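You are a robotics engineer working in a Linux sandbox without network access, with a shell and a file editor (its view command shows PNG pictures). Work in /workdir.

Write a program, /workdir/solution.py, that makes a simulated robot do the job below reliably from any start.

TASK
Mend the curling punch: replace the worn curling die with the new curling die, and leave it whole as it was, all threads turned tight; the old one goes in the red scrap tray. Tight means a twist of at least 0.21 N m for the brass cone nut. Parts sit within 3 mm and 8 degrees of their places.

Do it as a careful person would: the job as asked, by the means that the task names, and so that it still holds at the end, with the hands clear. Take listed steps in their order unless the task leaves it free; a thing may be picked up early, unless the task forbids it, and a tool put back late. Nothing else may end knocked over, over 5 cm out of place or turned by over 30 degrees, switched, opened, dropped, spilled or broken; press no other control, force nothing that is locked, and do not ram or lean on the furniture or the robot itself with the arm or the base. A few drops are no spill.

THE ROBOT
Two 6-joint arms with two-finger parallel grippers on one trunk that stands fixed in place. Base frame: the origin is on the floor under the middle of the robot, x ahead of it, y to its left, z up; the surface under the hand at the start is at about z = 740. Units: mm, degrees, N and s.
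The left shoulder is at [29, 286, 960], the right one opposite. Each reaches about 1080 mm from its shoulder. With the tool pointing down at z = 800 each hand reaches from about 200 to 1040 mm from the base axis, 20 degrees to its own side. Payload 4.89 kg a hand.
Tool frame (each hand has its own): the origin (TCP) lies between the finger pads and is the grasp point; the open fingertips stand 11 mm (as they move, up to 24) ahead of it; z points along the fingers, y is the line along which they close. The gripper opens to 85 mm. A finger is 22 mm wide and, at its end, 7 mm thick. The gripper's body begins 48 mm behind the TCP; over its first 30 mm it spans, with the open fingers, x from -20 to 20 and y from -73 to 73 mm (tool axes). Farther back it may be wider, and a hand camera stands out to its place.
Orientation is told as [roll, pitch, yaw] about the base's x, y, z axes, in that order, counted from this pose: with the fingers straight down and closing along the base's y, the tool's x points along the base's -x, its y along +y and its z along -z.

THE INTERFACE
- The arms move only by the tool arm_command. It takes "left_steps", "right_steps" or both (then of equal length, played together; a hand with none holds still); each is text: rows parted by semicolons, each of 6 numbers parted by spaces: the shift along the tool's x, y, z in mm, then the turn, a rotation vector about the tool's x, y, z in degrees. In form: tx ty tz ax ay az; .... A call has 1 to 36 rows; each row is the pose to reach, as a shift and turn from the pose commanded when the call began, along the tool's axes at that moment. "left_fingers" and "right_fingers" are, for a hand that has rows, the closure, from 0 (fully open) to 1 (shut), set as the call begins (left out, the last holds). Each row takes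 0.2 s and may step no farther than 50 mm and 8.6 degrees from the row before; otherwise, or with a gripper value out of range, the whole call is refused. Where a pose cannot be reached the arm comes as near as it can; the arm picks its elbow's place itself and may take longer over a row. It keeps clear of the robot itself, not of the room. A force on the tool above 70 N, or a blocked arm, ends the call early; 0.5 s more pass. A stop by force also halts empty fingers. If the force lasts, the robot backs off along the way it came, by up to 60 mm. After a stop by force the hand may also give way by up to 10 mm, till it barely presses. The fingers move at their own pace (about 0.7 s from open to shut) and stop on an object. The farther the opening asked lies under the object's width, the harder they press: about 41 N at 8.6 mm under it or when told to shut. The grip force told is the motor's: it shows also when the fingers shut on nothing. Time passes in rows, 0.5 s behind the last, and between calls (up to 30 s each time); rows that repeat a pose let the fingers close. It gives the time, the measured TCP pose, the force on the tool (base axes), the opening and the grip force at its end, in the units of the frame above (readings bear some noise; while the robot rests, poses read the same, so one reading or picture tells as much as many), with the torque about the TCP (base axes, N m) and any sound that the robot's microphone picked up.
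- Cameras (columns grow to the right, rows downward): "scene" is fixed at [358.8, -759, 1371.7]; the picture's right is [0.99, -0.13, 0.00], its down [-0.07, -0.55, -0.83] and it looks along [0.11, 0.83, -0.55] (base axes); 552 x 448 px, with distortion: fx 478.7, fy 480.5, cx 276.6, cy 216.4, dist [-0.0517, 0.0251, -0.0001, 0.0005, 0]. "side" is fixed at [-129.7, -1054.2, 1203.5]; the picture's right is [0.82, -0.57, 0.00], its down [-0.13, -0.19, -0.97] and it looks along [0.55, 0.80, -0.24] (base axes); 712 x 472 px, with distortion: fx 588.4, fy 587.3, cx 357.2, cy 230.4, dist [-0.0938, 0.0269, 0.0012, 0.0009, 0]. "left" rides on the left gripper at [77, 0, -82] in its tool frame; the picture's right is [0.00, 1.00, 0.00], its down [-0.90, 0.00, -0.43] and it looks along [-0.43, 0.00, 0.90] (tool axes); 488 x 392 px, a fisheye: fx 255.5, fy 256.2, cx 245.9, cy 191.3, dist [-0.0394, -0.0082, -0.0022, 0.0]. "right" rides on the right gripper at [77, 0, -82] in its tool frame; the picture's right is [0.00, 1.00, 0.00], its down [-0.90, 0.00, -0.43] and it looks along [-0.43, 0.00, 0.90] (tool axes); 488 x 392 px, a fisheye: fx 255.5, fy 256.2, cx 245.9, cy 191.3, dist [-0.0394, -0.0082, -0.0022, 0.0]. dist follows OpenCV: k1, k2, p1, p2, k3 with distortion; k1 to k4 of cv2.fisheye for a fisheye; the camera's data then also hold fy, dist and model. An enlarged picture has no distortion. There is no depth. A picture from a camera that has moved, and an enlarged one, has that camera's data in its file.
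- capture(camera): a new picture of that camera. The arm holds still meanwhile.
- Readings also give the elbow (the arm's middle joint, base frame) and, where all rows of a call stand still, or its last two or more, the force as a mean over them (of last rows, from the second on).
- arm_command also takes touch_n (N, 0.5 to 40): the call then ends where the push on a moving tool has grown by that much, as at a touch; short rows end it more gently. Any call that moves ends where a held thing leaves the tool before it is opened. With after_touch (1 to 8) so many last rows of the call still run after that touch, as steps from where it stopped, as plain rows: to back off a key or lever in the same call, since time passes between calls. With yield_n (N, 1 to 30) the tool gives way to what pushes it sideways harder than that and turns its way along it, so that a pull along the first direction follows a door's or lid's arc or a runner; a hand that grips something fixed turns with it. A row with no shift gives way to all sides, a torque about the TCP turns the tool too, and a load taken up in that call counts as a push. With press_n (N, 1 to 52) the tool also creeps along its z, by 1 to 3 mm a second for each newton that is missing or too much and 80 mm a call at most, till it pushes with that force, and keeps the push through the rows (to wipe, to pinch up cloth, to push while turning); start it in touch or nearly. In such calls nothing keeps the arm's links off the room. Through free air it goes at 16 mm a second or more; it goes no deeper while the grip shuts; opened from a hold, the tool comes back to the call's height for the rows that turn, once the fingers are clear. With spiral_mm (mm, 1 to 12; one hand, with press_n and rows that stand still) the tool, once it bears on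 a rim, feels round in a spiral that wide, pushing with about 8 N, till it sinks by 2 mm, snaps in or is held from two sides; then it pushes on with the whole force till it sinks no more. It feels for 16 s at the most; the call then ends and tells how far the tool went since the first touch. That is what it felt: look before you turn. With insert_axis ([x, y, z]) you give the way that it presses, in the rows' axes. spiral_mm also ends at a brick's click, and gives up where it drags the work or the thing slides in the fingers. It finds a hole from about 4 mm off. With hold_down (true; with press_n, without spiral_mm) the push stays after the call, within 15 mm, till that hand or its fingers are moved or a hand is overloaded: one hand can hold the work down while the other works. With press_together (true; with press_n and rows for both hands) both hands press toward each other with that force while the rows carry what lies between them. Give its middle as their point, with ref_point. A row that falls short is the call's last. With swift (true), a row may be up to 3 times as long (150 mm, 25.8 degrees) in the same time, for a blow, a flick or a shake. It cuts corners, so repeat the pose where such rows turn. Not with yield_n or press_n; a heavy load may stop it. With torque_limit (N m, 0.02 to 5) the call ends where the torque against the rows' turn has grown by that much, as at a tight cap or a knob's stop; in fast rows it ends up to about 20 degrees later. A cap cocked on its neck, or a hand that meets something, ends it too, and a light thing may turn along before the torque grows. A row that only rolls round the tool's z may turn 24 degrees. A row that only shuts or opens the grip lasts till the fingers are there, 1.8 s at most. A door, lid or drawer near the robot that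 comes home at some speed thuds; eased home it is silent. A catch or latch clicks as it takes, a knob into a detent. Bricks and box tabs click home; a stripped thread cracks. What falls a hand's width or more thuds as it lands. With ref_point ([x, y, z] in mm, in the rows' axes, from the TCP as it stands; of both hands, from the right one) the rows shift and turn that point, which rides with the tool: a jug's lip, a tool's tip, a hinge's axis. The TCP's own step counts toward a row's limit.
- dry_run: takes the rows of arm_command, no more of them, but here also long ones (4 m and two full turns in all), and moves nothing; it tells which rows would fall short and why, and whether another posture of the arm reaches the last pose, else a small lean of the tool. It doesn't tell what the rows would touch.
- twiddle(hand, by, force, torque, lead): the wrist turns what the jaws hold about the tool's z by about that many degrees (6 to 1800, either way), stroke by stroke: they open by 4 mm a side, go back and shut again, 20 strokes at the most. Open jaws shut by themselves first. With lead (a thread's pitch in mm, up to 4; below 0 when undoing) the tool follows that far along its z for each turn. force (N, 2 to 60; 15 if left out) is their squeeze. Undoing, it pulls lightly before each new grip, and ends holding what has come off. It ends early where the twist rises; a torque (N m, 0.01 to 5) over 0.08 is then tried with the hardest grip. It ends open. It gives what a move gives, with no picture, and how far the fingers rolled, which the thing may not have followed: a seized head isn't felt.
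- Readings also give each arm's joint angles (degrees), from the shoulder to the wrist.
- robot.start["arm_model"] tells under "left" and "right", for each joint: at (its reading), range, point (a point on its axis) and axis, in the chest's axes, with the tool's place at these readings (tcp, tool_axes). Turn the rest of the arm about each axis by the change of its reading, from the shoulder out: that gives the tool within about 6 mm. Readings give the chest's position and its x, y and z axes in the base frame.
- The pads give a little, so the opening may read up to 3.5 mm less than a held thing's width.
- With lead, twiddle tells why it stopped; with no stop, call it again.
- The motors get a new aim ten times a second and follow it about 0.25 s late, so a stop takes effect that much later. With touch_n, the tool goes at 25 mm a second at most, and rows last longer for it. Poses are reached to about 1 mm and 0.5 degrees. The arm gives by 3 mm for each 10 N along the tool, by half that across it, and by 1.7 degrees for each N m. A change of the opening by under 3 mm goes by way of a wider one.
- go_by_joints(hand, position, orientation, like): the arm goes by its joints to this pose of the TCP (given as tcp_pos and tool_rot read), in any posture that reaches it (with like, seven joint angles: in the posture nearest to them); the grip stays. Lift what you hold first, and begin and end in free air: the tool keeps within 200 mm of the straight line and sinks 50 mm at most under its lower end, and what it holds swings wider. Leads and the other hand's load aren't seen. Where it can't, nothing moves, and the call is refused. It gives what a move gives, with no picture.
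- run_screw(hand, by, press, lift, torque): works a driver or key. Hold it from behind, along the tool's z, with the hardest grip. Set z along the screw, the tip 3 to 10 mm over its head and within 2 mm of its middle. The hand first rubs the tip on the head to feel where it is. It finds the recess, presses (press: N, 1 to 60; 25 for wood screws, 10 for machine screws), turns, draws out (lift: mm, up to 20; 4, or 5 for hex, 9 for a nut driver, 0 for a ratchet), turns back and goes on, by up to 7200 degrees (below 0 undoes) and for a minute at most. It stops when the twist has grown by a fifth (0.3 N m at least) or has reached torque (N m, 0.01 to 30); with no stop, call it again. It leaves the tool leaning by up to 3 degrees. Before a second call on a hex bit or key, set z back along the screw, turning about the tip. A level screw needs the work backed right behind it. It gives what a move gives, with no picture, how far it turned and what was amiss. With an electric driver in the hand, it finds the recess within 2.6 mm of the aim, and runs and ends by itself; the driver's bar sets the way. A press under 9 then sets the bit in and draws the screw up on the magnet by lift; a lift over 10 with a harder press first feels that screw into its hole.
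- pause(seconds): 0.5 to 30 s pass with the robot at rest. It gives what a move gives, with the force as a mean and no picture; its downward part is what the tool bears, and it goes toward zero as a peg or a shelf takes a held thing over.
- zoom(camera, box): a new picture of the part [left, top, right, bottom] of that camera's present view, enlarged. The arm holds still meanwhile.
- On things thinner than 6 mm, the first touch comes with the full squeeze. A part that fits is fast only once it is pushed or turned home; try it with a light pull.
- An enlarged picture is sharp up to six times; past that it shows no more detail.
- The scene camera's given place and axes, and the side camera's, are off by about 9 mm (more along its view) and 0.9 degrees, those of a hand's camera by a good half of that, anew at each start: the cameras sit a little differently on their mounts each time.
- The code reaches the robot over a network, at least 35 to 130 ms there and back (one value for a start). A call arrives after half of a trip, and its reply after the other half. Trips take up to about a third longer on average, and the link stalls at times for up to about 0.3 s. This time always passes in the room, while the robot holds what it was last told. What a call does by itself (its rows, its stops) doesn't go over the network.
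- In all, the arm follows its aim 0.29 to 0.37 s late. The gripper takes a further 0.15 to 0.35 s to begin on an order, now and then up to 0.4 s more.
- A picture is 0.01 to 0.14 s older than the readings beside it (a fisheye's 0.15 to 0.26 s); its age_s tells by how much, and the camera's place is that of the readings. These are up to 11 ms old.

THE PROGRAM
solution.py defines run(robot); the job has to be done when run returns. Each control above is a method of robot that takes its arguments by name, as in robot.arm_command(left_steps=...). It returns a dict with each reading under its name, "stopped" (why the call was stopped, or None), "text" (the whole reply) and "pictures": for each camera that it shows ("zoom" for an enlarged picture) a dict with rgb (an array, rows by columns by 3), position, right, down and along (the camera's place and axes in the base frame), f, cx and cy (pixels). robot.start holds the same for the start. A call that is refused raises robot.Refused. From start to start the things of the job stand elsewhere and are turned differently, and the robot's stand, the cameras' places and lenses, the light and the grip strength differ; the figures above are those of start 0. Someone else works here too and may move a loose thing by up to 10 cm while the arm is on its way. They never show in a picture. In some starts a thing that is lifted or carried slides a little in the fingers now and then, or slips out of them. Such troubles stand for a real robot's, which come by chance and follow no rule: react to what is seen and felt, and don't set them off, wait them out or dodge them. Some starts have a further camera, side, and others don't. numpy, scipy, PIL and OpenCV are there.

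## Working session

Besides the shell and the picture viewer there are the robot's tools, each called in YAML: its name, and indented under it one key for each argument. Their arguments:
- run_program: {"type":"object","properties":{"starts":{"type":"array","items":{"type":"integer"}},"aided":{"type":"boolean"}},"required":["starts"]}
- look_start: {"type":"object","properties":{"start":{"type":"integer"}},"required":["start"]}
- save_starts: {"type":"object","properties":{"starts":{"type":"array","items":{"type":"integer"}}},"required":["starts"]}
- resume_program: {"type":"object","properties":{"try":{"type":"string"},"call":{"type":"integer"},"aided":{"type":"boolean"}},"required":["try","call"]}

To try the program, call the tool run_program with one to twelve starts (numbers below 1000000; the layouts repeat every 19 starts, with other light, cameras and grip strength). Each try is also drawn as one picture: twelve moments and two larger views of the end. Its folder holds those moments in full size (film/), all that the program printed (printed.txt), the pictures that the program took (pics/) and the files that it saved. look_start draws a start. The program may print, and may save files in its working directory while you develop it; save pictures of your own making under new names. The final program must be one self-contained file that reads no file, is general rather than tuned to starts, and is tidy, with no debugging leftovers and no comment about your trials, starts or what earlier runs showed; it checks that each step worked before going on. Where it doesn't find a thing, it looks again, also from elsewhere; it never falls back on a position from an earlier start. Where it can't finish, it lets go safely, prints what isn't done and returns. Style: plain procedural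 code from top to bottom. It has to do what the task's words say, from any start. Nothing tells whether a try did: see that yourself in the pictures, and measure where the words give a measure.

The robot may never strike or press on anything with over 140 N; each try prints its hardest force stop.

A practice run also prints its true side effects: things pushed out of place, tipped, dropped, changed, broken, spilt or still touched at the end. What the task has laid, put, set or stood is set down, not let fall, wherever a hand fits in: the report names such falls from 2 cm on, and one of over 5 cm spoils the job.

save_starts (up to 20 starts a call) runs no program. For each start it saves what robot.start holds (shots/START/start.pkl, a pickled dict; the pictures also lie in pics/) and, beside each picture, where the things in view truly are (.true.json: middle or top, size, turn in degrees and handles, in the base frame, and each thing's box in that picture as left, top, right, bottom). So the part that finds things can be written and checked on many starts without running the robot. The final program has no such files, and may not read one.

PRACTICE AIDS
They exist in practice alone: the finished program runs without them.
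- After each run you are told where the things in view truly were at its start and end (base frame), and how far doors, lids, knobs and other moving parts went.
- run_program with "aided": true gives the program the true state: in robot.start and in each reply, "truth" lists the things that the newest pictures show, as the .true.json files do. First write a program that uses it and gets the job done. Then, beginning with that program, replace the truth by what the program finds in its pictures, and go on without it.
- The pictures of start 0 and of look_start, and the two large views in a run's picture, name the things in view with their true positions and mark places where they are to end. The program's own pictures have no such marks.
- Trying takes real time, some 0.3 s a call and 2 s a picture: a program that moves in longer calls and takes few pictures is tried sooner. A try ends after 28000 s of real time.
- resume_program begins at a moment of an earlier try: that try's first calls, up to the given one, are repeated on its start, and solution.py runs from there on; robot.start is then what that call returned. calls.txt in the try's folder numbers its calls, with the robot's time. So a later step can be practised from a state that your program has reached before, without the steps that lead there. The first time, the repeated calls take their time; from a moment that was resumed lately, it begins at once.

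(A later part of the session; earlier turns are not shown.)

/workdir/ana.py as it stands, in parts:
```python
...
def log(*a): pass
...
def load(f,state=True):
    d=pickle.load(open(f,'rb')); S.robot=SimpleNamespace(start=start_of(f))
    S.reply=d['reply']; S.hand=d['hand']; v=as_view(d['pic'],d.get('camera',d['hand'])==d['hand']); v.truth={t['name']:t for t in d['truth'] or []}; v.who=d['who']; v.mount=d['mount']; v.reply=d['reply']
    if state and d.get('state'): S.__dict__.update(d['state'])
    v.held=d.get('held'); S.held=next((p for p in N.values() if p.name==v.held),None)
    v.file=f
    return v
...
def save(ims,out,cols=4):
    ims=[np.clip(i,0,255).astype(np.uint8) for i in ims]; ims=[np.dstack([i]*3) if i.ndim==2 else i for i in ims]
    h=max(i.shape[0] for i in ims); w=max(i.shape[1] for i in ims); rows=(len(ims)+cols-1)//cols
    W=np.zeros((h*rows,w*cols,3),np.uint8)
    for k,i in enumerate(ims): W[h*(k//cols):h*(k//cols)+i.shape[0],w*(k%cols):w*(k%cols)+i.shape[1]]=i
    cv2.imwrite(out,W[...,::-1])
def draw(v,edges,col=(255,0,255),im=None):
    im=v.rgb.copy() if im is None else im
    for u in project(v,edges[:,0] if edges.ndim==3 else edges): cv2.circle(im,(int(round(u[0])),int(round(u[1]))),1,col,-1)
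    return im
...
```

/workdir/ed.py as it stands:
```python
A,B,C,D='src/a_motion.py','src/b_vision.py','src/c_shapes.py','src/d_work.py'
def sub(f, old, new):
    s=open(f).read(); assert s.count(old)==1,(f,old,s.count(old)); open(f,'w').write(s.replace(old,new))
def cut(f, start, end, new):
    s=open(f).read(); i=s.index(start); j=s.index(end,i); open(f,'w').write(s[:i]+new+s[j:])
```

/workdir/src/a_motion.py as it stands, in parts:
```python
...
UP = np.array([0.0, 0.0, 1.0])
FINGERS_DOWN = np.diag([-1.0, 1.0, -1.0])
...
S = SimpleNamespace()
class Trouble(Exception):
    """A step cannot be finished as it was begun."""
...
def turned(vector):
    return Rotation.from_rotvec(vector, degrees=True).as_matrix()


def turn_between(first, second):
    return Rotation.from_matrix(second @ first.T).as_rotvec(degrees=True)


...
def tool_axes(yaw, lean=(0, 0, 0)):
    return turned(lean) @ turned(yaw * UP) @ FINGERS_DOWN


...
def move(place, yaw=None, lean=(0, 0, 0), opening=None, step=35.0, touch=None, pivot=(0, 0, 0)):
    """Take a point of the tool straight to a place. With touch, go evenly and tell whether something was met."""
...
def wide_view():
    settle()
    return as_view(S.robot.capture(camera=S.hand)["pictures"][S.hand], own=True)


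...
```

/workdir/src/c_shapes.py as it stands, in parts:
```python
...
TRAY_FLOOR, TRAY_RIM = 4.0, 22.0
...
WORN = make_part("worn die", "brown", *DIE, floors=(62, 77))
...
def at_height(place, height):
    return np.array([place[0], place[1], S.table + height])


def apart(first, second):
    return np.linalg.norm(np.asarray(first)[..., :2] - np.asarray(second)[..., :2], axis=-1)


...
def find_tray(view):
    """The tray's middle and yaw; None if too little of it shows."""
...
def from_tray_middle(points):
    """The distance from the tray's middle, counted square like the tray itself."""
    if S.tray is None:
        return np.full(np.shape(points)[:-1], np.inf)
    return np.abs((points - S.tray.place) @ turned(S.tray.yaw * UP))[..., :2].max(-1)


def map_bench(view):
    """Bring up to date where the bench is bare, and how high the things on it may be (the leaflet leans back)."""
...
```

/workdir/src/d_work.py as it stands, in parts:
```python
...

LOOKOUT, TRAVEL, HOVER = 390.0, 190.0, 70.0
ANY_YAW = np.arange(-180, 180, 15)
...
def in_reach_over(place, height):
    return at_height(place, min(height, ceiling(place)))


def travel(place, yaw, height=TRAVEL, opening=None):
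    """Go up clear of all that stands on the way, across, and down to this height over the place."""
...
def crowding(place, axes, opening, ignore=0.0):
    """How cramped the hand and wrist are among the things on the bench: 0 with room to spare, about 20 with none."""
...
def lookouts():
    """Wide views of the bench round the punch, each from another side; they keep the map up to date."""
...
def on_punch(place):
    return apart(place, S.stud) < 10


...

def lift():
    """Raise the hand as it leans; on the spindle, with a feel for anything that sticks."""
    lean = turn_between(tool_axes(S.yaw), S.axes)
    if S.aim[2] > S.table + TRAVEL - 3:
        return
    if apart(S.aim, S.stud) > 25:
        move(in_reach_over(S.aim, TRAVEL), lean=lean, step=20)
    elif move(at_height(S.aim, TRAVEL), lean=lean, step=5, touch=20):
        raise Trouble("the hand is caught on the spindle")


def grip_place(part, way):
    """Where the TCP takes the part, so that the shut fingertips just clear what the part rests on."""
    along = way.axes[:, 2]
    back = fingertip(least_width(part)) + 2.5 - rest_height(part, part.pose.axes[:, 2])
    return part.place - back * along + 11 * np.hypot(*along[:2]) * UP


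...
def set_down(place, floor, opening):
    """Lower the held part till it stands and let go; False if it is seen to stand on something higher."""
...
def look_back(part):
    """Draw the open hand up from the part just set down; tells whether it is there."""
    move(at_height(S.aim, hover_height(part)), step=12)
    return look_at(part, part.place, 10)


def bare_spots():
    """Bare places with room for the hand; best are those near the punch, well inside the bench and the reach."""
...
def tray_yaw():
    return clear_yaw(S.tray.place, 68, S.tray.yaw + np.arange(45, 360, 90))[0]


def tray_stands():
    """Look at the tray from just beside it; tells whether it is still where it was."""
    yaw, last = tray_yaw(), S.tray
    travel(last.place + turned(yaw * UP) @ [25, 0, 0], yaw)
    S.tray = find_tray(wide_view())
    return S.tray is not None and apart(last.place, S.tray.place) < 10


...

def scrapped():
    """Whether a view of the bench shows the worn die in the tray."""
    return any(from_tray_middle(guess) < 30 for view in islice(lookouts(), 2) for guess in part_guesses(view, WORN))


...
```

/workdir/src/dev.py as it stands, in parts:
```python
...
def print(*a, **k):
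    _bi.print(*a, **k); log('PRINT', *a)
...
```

resume_program:
  try: "031_start53"
  call: 145

```text
start 53: the program ran to its end; ended at 336 s after 38 calls; force stops 0; side effects: curl die old was dropped, not set down; picture: runs/038_start53/film.png
truly, at the start (base frame, mm): new curling die middle [316.0, 135.0, 748.0], turned 111.0 degrees; nylon pilot cone middle [385.0, 60.0, 835.0], turned -90.0 degrees; brass cone nut middle [385.0, 60.0, 861.0], turned -90.0 degrees; worn curling die middle [385.0, 60.0, 810.0], turned -90.0 degrees; red scrap tray top [297.0, -56.0, 744.0], turned -70.0 degrees; brass ejector middle [653.0, 445.0, 774.0], turned -90.0 degrees; brass ejector middle [711.0, 445.0, 774.0], turned -90.0 degrees; brass ejector middle [595.0, 445.0, 774.0], turned -90.0 degrees; brass ejector middle [537.0, 445.0, 774.0], turned -90.0 degrees; blue clamp bell middle [695.0, 524.0, 765.0], turned -90.0 degrees; brass ejector middle [479.0, 445.0, 774.0], turned -90.0 degrees; nylon cup mould middle [592.0, 528.0, 764.0], turned -90.0 degrees; nylon cup mould middle [689.0, 625.0, 764.0], turned -90.0 degrees; nylon cup mould middle [495.0, 528.0, 764.0], turned -90.0 degrees; five-cup stack middle [600.0, -330.0, 773.0], turned -140.0 degrees; nylon cup mould middle [592.0, 625.0, 764.0], turned -90.0 degrees
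truly, at the end (base frame, mm): new curling die middle [316.0, 135.0, 748.0], turned 111.0 degrees; nylon pilot cone middle [457.0, 152.0, 757.0], turned -90.0 degrees; brass cone nut middle [392.0, 204.0, 749.0], turned 121.0 degrees; worn curling die middle [299.0, -56.0, 752.0], turned 144.0 degrees; red scrap tray top [297.0, -56.0, 744.0], turned -70.0 degrees; five-cup stack middle [570.0, -425.0, 773.0], turned -70.0 degrees; curling punch leaflet middle [643.0, 102.0, 873.0], turned -88.0 degrees; red scrap tray middle [297.0, -56.0, 751.0], turned -70.0 degrees; five-cup stack middle [600.0, -330.0, 773.0], turned -140.0 degrees; five-cup stack middle [675.0, -415.0, 773.0], turned -15.0 degrees
.0, 0.0, 0.0], [0.0, 1.0, 0.0], [0.0, 0.0, 1.0]]
heard: thud
robot time 335.7 real 77
```

```bash
cd /workdir && python3 - <<'EOF'
from ed import *
sub(D,'LOOKOUT, TRAVEL, HOVER = 390.0, 190.0, 70.0','LOOKOUT, TRAVEL, LOW, HOVER = 390.0, 190.0, 95.0, 70.0')
cut(D,'def lift():','def grip_place','''def lift():
    """Raise the hand as it leans: over the tray only a little with the scrap, on the spindle with a feel for snags."""
    lean = turn_between(tool_axes(S.yaw), S.axes)
    height = LOW if S.held is WORN and from_tray_middle(S.aim) < 75 and not on_punch(S.aim) else TRAVEL
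    if S.aim[2] > S.table + height - 3:
        return
    if apart(S.aim, S.stud) > 25:
        move(in_reach_over(S.aim, height), lean=lean, step=20)
    elif move(at_height(S.aim, height), lean=lean, step=5, touch=20):
        raise Trouble("the hand is caught on the spindle")


''')
cut(D,'def tray_stands():','def scrapped','''def come_low(place, yaw):
    """Bring the heavy die down over the bench and only then to the tray, so that it never hangs high over that."""
    def cost(spot):
        high = [] if spot is S.aim and S.aim[2] < S.table + LOW + 5 else np.linspace(S.aim, spot, 10)
        low = np.linspace(at_height(spot, LOW), at_height(place, LOW), 12)
        return (sum(max(115 - from_tray_middle(point), 0) for point in high) + 0.3 * apart(spot, place)
                + 40 * max(crowding(point, tool_axes(yaw), 2 * WORN.radius) for point in low))

    spot = min([S.aim] + bare_spots(), key=cost)
    if spot is not S.aim:
        travel(spot, yaw)
    move(at_height(spot, LOW), yaw)
    move(at_height(place, LOW), step=20)


def tray_stands():
    """Look at the tray from just beside it; tells whether it is still where it was."""
    yaw, last = tray_yaw(), S.tray
    come_low(last.place + turned(yaw * UP) @ [25, 0, 0], yaw)
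    S.tray = find_tray(wide_view())
    return S.tray is not None and apart(last.place, S.tray.place) < 10


def put_in_tray(part):
    for _ in range(5):
        if S.tray is None and not any(S.tray for _ in lookouts()):
            break
        if tray_stands():
            move(at_height(S.tray.place, LOW))
            if set_down(S.tray.place, TRAY_FLOOR, 68):
                return look_back(part) and scrapped()
    raise Trouble("the scrap tray was not found or would not take the die")


''')
EOF
cat > t24.py <<'EOF'
# the routes that come_low would take, on recorded surveys
from ana import *
import ana
ims=[]
for d in sorted(glob.glob('runs/024_*')+glob.glob('runs/027_*')+glob.glob('runs/031_*')+glob.glob('runs/021_*')):
    ns=[int(l.split()[0][1:]) for l in open(d+'/log.txt') if ' capture ' in l and 'survey' in l]
    if len(ns)<3: continue
    S.bench=SimpleNamespace(heights=None,seen=False,bare=False,pale=False)
    for n in ns[:3]:
        v=load('%s/v%03d.pkl'%(d,n)); S.held=None; S.tray=find_tray(v); map_bench(v)
    S.held=WORN; S.hold=SimpleNamespace(axes=FINGERS_DOWN,middle=np.array([0,0,15.])); S.aim=at_height(S.stud,190); S.yaw=0.
    path=[S.aim]
    ana.travel=lambda p,y: path.append(at_height(p,190)); ana.move=lambda p,*a,**k: path.append(p)
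    yaw=tray_yaw(); t0=time.time(); come_low(S.tray.place+turned(yaw*UP)@[25,0,0],yaw)
    low=np.linspace(path[-2],path[-1],30)
    print(d[5:],'yaw %d'%yaw,'high: nearest tray %.0f'%from_tray_middle(np.linspace(path[0],path[-2],30)).min(),'at stud %.0f'%from_tray_middle(S.stud),'low: nearest stud %.0f'%apart(low,S.stud).min(),'len %.0f'%apart(path[-2],path[-1]),'crowd %.1f'%max(crowding(p,tool_axes(yaw),58) for p in low),'%.1fs'%(time.time()-t0))
    im=v.rgb.copy()
    for a,b,c in ((path[0],path[-2],(255,255,0)),(path[-2],path[-1],(0,255,255))): draw(v,np.linspace(at_height(a,0),at_height(b,0),20),c,im)
    ims.append(im[:260,60:430])
save(ims[:16],'pics/m.png',4)
EOF
python3 t24.py
```

```text
021_start34 yaw 66 high: nearest tray 127 at stud 127 low: nearest stud 97 len 140 crowd 0.0 1.8s
021_start39 yaw -30 high: nearest tray 116 at stud 125 low: nearest stud 89 len 183 crowd 0.0 1.9s
021_start40 yaw 29 high: nearest tray 67 at stud 90 low: nearest stud 103 len 157 crowd 3.4 2.1s
021_start41 yaw 45 high: nearest tray 128 at stud 132 low: nearest stud 74 len 173 crowd 0.0 1.8s
021_start42 yaw -17 high: nearest tray 101 at stud 101 low: nearest stud 113 len 117 crowd 0.0 1.8s
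021_start43 yaw -30 high: nearest tray 120 at stud 142 low: nearest stud 106 len 170 crowd 0.0 2.2s
021_start44 yaw -9 high: nearest tray 92 at stud 92 low: nearest stud 114 len 174 crowd 0.0 2.5s
024_start31 yaw -30 high: nearest tray 107 at stud 133 low: nearest stud 108 len 151 crowd 0.0 1.7s
024_start45 yaw 35 high: nearest tray 131 at stud 131 low: nearest stud 72 len 183 crowd 0.0 1.8s
024_start46 yaw -24 high: nearest tray 129 at stud 143 low: nearest stud 108 len 165 crowd 0.0 2.4s
024_start47 yaw -66 high: nearest tray 91 at stud 91 low: nearest stud 74 len 128 crowd 0.0 1.6s
024_start48 yaw 45 high: nearest tray 110 at stud 110 low: nearest stud 58 len 174 crowd 0.2 1.6s
024_start49 yaw -27 high: nearest tray 73 at stud 123 low: nearest stud 139 len 187 crowd 0.0 2.4s
024_start50 yaw -29 high: nearest tray 135 at stud 135 low: nearest stud 99 len 186 crowd 0.0 1.8s
024_start51 yaw -26 high: nearest tray 101 at stud 101 low: nearest stud 134 len 181 crowd 0.0 2.0s
027_start59 yaw 29 high: nearest tray 67 at stud 90 low: nearest stud 103 len 157 crowd 3.4 2.1s
027_start61 yaw -17 high: nearest tray 101 at stud 101 low: nearest stud 113 len 117 crowd 0.0 2.1s
027_start63 yaw -9 high: nearest tray 92 at stud 92 low: nearest stud 114 len 174 crowd 0.0 2.0s
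031_start53 yaw -24 high: nearest tray 124 at stud 126 low: nearest stud 139 len 125 crowd 0.0 1.8s
031_start56 yaw 24 high: nearest tray 130 at stud 151 low: nearest stud 98 len 149 crowd 0.0 1.3s
```

View /workdir/pics/m.png

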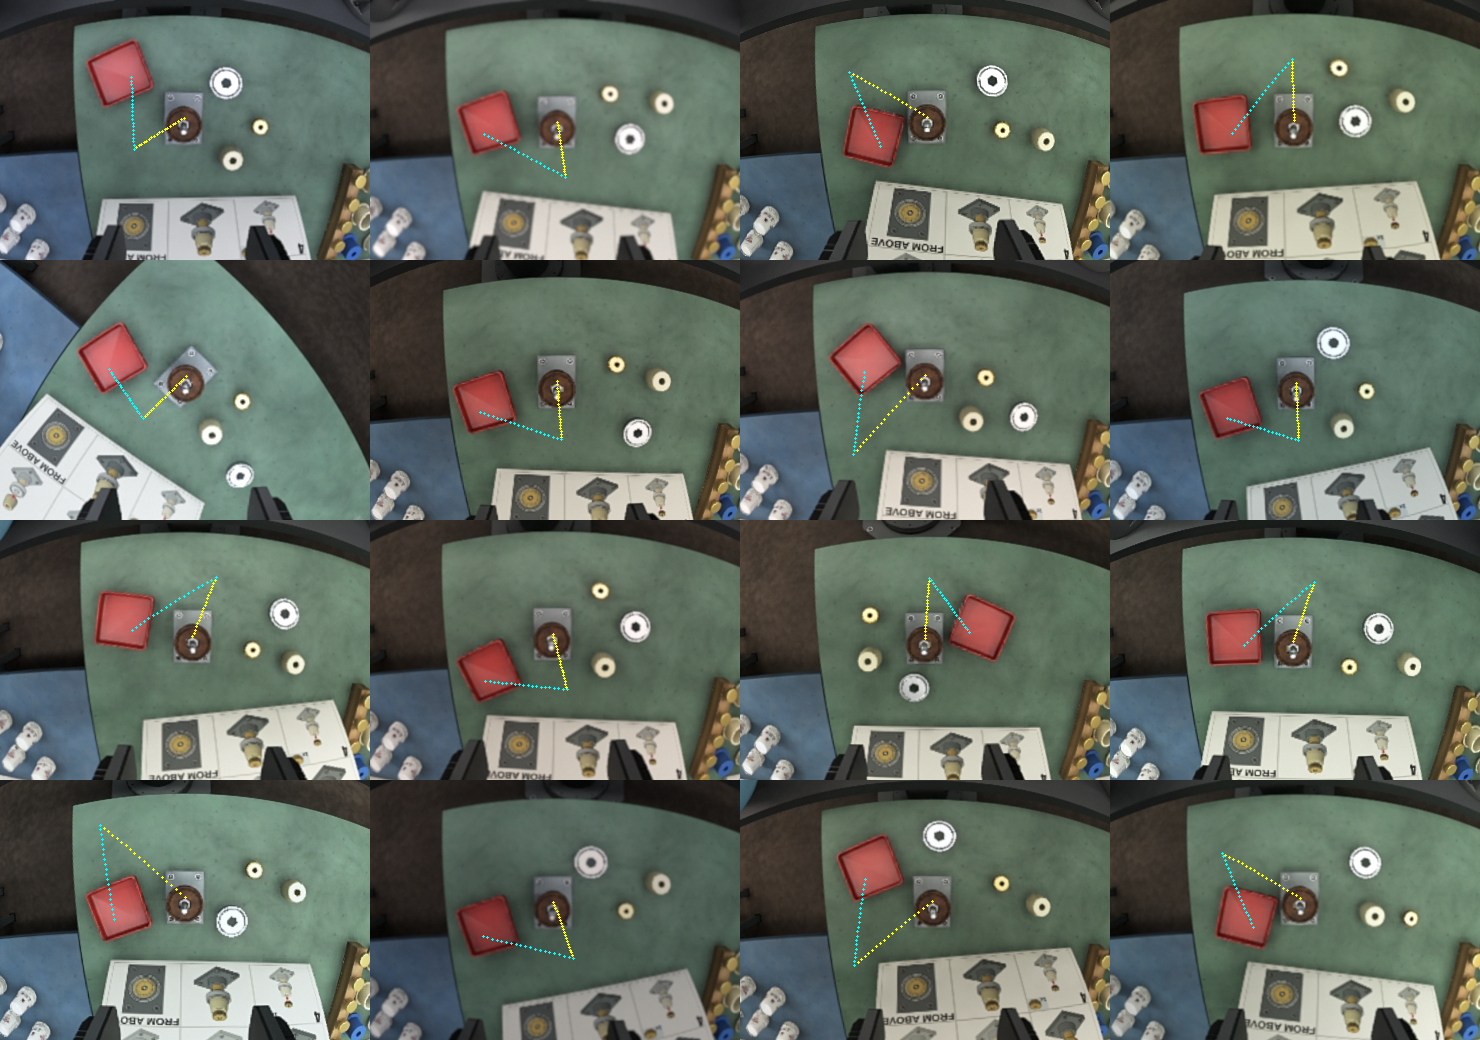

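```bash
cd /workdir && ls && cat mk.sh && wc -l src/*.py && cat src/a_motion.py
```

```text
__pycache__
ana.py
base.py
ed.py
lg.py
lst.py
mk.sh
mont.py
old
pics
png.py
runs
shots
show.py
solution.py
src
start0
t1.py
t10.py
t11.py
t12.py
t13.py
t14.py
t15.py
t16.py
t17.py
t18.py
t19.py
t2.py
t20.py
t21.py
t22.py
t23.py
t24.py
t3.py
t4.py
t5.py
t6.py
t7.py
t8.py
t9.py
#!/bin/bash
cd /workdir; if [ "$1" = final ]; then cat src/[a-h]_*.py > solution.py; else cat src/[a-h]_*.py src/dev.py $1 > solution.py; fi; python3 -m py_compile solution.py && wc -l solution.py
  266 src/a_motion.py
  132 src/b_vision.py
  260 src/c_shapes.py
   18 src/collect.py
  752 src/d_work.py
   58 src/dev.py
   25 src/x_drag.py
   16 src/x_fall.py
   20 src/x_near.py
    4 src/x_part.py
   13 src/x_r53.py
   18 src/x_reach.py
    8 src/x_resume.py
   23 src/x_tip.py
   16 src/x_twist.py
 1629 total
"""Mend the curling punch: nut, cone and worn die off; new die, cone and nut on.

One hand does the work and its camera does the measuring. Lengths are in mm, angles in degrees.
"""
from contextlib import suppress
from itertools import islice
from types import SimpleNamespace

import cv2
import numpy as np
from scipy import ndimage
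from scipy.optimize import least_squares
from scipy.spatial.transform import Rotation

UP = np.array([0.0, 0.0, 1.0])
FINGERS_DOWN = np.diag([-1.0, 1.0, -1.0])
FULL_OPENING = 85.4
ARM, WRIST_UP, WRIST_BACK, WRIST_ASIDE = 808.0, 242.0, 100.0, 127.0
S = SimpleNamespace()


class Trouble(Exception):
    """A step cannot be finished as it was begun."""


class Missing(Trouble):
    """A search of the whole bench did not get the part into the hand."""


# ---------------------------------------------------------------- moving the hand

def turned(vector):
    return Rotation.from_rotvec(vector, degrees=True).as_matrix()


def turn_between(first, second):
    return Rotation.from_matrix(second @ first.T).as_rotvec(degrees=True)


def wrapped(angle, period=360.0):
    return (angle + period / 2) % period - period / 2


def reading(name):
    return np.array(S.reply[S.hand + "_" + name], float)


def tool_pose():
    axes = Rotation.from_euler("xyz", reading("tool_rot"), degrees=True).as_matrix()
    return reading("tcp_pos"), axes @ FINGERS_DOWN


def take_hand(hand):
    """Make this the hand that all moves refer to."""
    S.hand = hand
    S.aim, S.axes = tool_pose()
    S.yaw, S.doubt = reading("tool_rot")[2], 1.0


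def from_arm_base(place):
    return np.asarray(place)[..., :2] - np.array(S.robot.start["arm_model"][S.hand]["point"][0])[:2]


def arm_side():
    return 1 if S.hand == "left" else -1


def middle_yaw(place):
    """The yaw at which the last joint is about in the middle of its range over this place."""
    x, y = from_arm_base(place)
    return np.degrees(np.arctan2(y, x) + arm_side() * np.arcsin(min(1.0, WRIST_ASIDE / np.hypot(x, y))))


def ceiling(place):
    """How high over the bench the hand reaches at this place, with its fingers down."""
    out = np.sqrt(np.maximum((from_arm_base(place) ** 2).sum(-1) - WRIST_ASIDE ** 2, 0)) - WRIST_BACK
    return S.robot.start["chest position"][2] - S.table - WRIST_UP + np.sqrt(np.maximum(ARM ** 2 - out ** 2, 0))


def body_margin(place):
    """How much nearer to the trunk or to the arm's base the hand could still come down to the bench."""
    return np.minimum(np.asarray(place)[..., 0] - 235, np.linalg.norm(from_arm_base(place), axis=-1) - 280)


def as_text(rows):
    return "; ".join(" ".join("%.3f" % value for value in row) for row in rows)


def send(rows, opening=None, **options):
    options[S.hand + "_steps"] = as_text(rows)
    if opening is not None:
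        options[S.hand + "_fingers"] = float(np.clip(1 - opening / FULL_OPENING, 0, 1))
    S.reply = S.robot.arm_command(**options)
    return S.reply["stopped"] or ("out of reach" if "out of reach" in S.reply["text"] else None)


def trust_reading():
    """Rows count from the commanded pose, which is not told: refine its estimate in free air."""
    place, axes = tool_pose()
    shift, turn = place - S.aim, turn_between(S.axes, axes)
    if np.linalg.norm(shift) > 2.5 or np.linalg.norm(turn) > 1:
        S.doubt = max(S.doubt, 2.0)
    gain = S.doubt / (S.doubt + 1)
    S.aim, S.axes = S.aim + gain * shift, turned(gain * turn) @ S.axes
    S.doubt = S.doubt * (1 - gain) + 0.002


def aim_at_reading():
    S.aim, S.axes = tool_pose()
    S.yaw += wrapped(reading("tool_rot")[2] - S.yaw)
    S.doubt = 1.0


def check_grip():
    if S.held and reading("grip_width") < S.width - 12:
        name, S.held = S.held.name, None
        aim_at_reading()
        raise Trouble("the %s slipped out of the fingers" % name)


def tool_axes(yaw, lean=(0, 0, 0)):
    return turned(lean) @ turned(yaw * UP) @ FINGERS_DOWN


def tilt_lean(yaw, tilt):
    """The lean about the fingers' closing line; above zero it lifts the camera's side."""
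    return tool_axes(yaw)[:, 1] * tilt


def fingertip(opening):
    """How far the fingertips stand ahead of the TCP."""
    return np.sqrt(57.15 ** 2 - (opening / 2 - 4.9) ** 2) - 32


def row_to(place, axes):
    return np.r_[S.axes.T @ (place - S.aim), S.axes.T @ turn_between(S.axes, axes)]


def move(place, yaw=None, lean=(0, 0, 0), opening=None, step=35.0, touch=None, pivot=(0, 0, 0)):
    """Take a point of the tool straight to a place. With touch, go evenly and tell whether something was met."""
    yaw = S.yaw if yaw is None else yaw
    start, start_axes, start_yaw = S.aim + S.axes @ pivot, S.axes, S.yaw
    shift, spin = np.array(place, float) - start, (yaw - start_yaw) * UP
    rest = turn_between(turned(spin) @ start_axes, tool_axes(yaw, lean))
    count = max(np.linalg.norm(shift) / step, (abs(spin[2]) + np.linalg.norm(rest)) / 8.2, 1.0)
    if touch:
        shares = np.linspace(0, 1, int(np.ceil(count)) + 1)[1:]
    else:
        pace = np.r_[0.5, np.ones(int(np.ceil(max(count - 1.2, 0)))), 0.5, 0.2]
        shares = np.cumsum(pace) / pace.sum()
    per_call = 20 if abs(spin[2]) > 160 else 36
    for first in range(0, len(shares), per_call):
        batch = shares[first:first + per_call]
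        turns = [turned(t * rest) @ turned(t * spin) @ start_axes for t in batch]
        poses = [(start + t * shift - axes @ pivot, axes) for t, axes in zip(batch, turns)]
        stopped = send([row_to(*pose) for pose in poses], opening, **({"touch_n": touch} if touch else {}))
        (S.aim, S.axes), S.yaw = poses[-1], start_yaw + spin[2] * batch[-1]
        if stopped and "as was asked" in stopped:
            way = shift / max(np.linalg.norm(shift), 1e-6)
            S.aim = S.aim + way * (way @ (reading("tcp_pos") - S.aim))
            check_grip()
            return True
        if stopped or np.linalg.norm(reading("tcp_pos") - S.aim) > 12:
            S.reply = S.robot.pause(seconds=1)
            aim_at_reading()
            check_grip()
            raise Trouble("a move was cut short (%s)" % (stopped or "the arm fell short"))
        check_grip()
    if not touch:
        trust_reading()
    return False


def within_reach(place, yaw, poses):
    """Whether the arm can get to this yaw over the place, and from there through these poses."""
    approach = [(place, tool_axes(turn)) for turn in np.linspace(S.yaw, yaw, 4)]
    rows = as_text([row_to(*pose) for pose in approach + poses])
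    return "every row is in reach" in S.robot.dry_run(**{S.hand + "_steps": rows})["text"]


def roll(angle, rise=0.0, pace=20.0, **options):
    """Turn about the fingers' line, anticlockwise as seen from above; tells why it stopped early."""
    count = int(np.ceil(abs(angle) / pace))
    joint = reading("joint angles")[-1]
    shares = np.r_[np.arange(1, count + 1) / count, 1]
    stopped = send([[0, 0, -rise * t, 0, 0, -angle * t] for t in shares], **options)
    if stopped:
        rough = S.yaw + reading("joint angles")[-1] - joint
        share = (rough + wrapped(reading("tool_rot")[2] - rough) - S.yaw) / angle
        angle, rise = share * angle, share * rise
    S.aim, S.axes, S.yaw = S.aim - rise * S.axes[:, 2], S.axes @ turned(-angle * UP), S.yaw + angle
    return stopped


def set_opening(width):
    send([np.zeros(6)], width)
    return float(reading("grip_width"))


# ---------------------------------------------------------------- cameras

def as_view(picture, own=False):
    """A picture with its camera; own marks the working hand's camera, which is placed by the TCP."""
    view = SimpleNamespace(
        rgb=np.asarray(picture["rgb"]), own=own, position=np.array(picture["position"], float),
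        axes=np.array([picture[k] for k in ("right", "down", "along")], float).T,
        focal=np.array([picture["f"], picture.get("fy", picture["f"])]),
        centre=np.array([picture["cx"], picture["cy"]]),
        model=picture.get("model"), dist=picture.get("dist"), known={})
    if own:
        view.tool = tool_pose()
        view.position = hand_camera().position
    return view


def hand_camera():
    """The working hand's wide view as it would be taken now, without a new picture."""
    view = as_view(S.robot.start["pictures"][S.hand])
    first_axes = Rotation.from_euler("xyz", S.robot.start[S.hand + "_tool_rot"], degrees=True).as_matrix()
    place, axes = tool_pose()
    turn = axes @ (first_axes @ FINGERS_DOWN).T
    view.position = place + turn @ (view.position - S.robot.start[S.hand + "_tcp_pos"])
    view.axes, view.own = turn @ view.axes, True
    return view


def project(view, points, mount=None):
    """The pixels of these points; mount is the shift and turn by which the hand's camera is off."""
    position, axes = view.position, view.axes
    if view.own:
        mount = S.mount if mount is None else mount
        position, axes = position + axes @ mount[:3], axes @ turned(mount[3:])
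    local = (np.asarray(points, float) - position) @ axes
    flat = local[..., :2] / np.maximum(local[..., 2:], 1e-3)
    radius = np.maximum(np.linalg.norm(flat, axis=-1, keepdims=True), 1e-9)
    if view.model == "fisheye":
        angle = np.arctan(radius)
        flat = flat / radius * angle * (1 + sum(k * angle ** (2 * i + 2) for i, k in enumerate(view.dist)))
    elif view.model:
        square = np.minimum(radius, 1.0) ** 2
        flat = flat * (1 + view.dist[0] * square + view.dist[1] * square ** 2)
    return flat * view.focal + view.centre


def settle():
    """Pictures lag behind the readings, so rest before taking one."""
    if S.reply is not S.rested:
        S.reply = S.rested = S.robot.pause(seconds=0.5)


def wide_view():
    settle()
    return as_view(S.robot.capture(camera=S.hand)["pictures"][S.hand], own=True)


def close_view(point, radius):
    """An enlarged picture of what lies within radius of the point."""
    settle()
    camera = hand_camera()
    size = np.array(camera.rgb.shape[1::-1])
    half = np.clip(radius * camera.focal[0] / np.linalg.norm(point - camera.position), 30, 150)
    middle = np.clip(project(camera, point), half, size - half)
    box = [int(v) for v in np.r_[middle - half, middle + half]]
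    view = as_view(S.robot.zoom(camera=S.hand, box=box)["pictures"]["zoom"], own=True)
    view.scale = view.focal[0] / np.linalg.norm(point - view.position)
    return view
```

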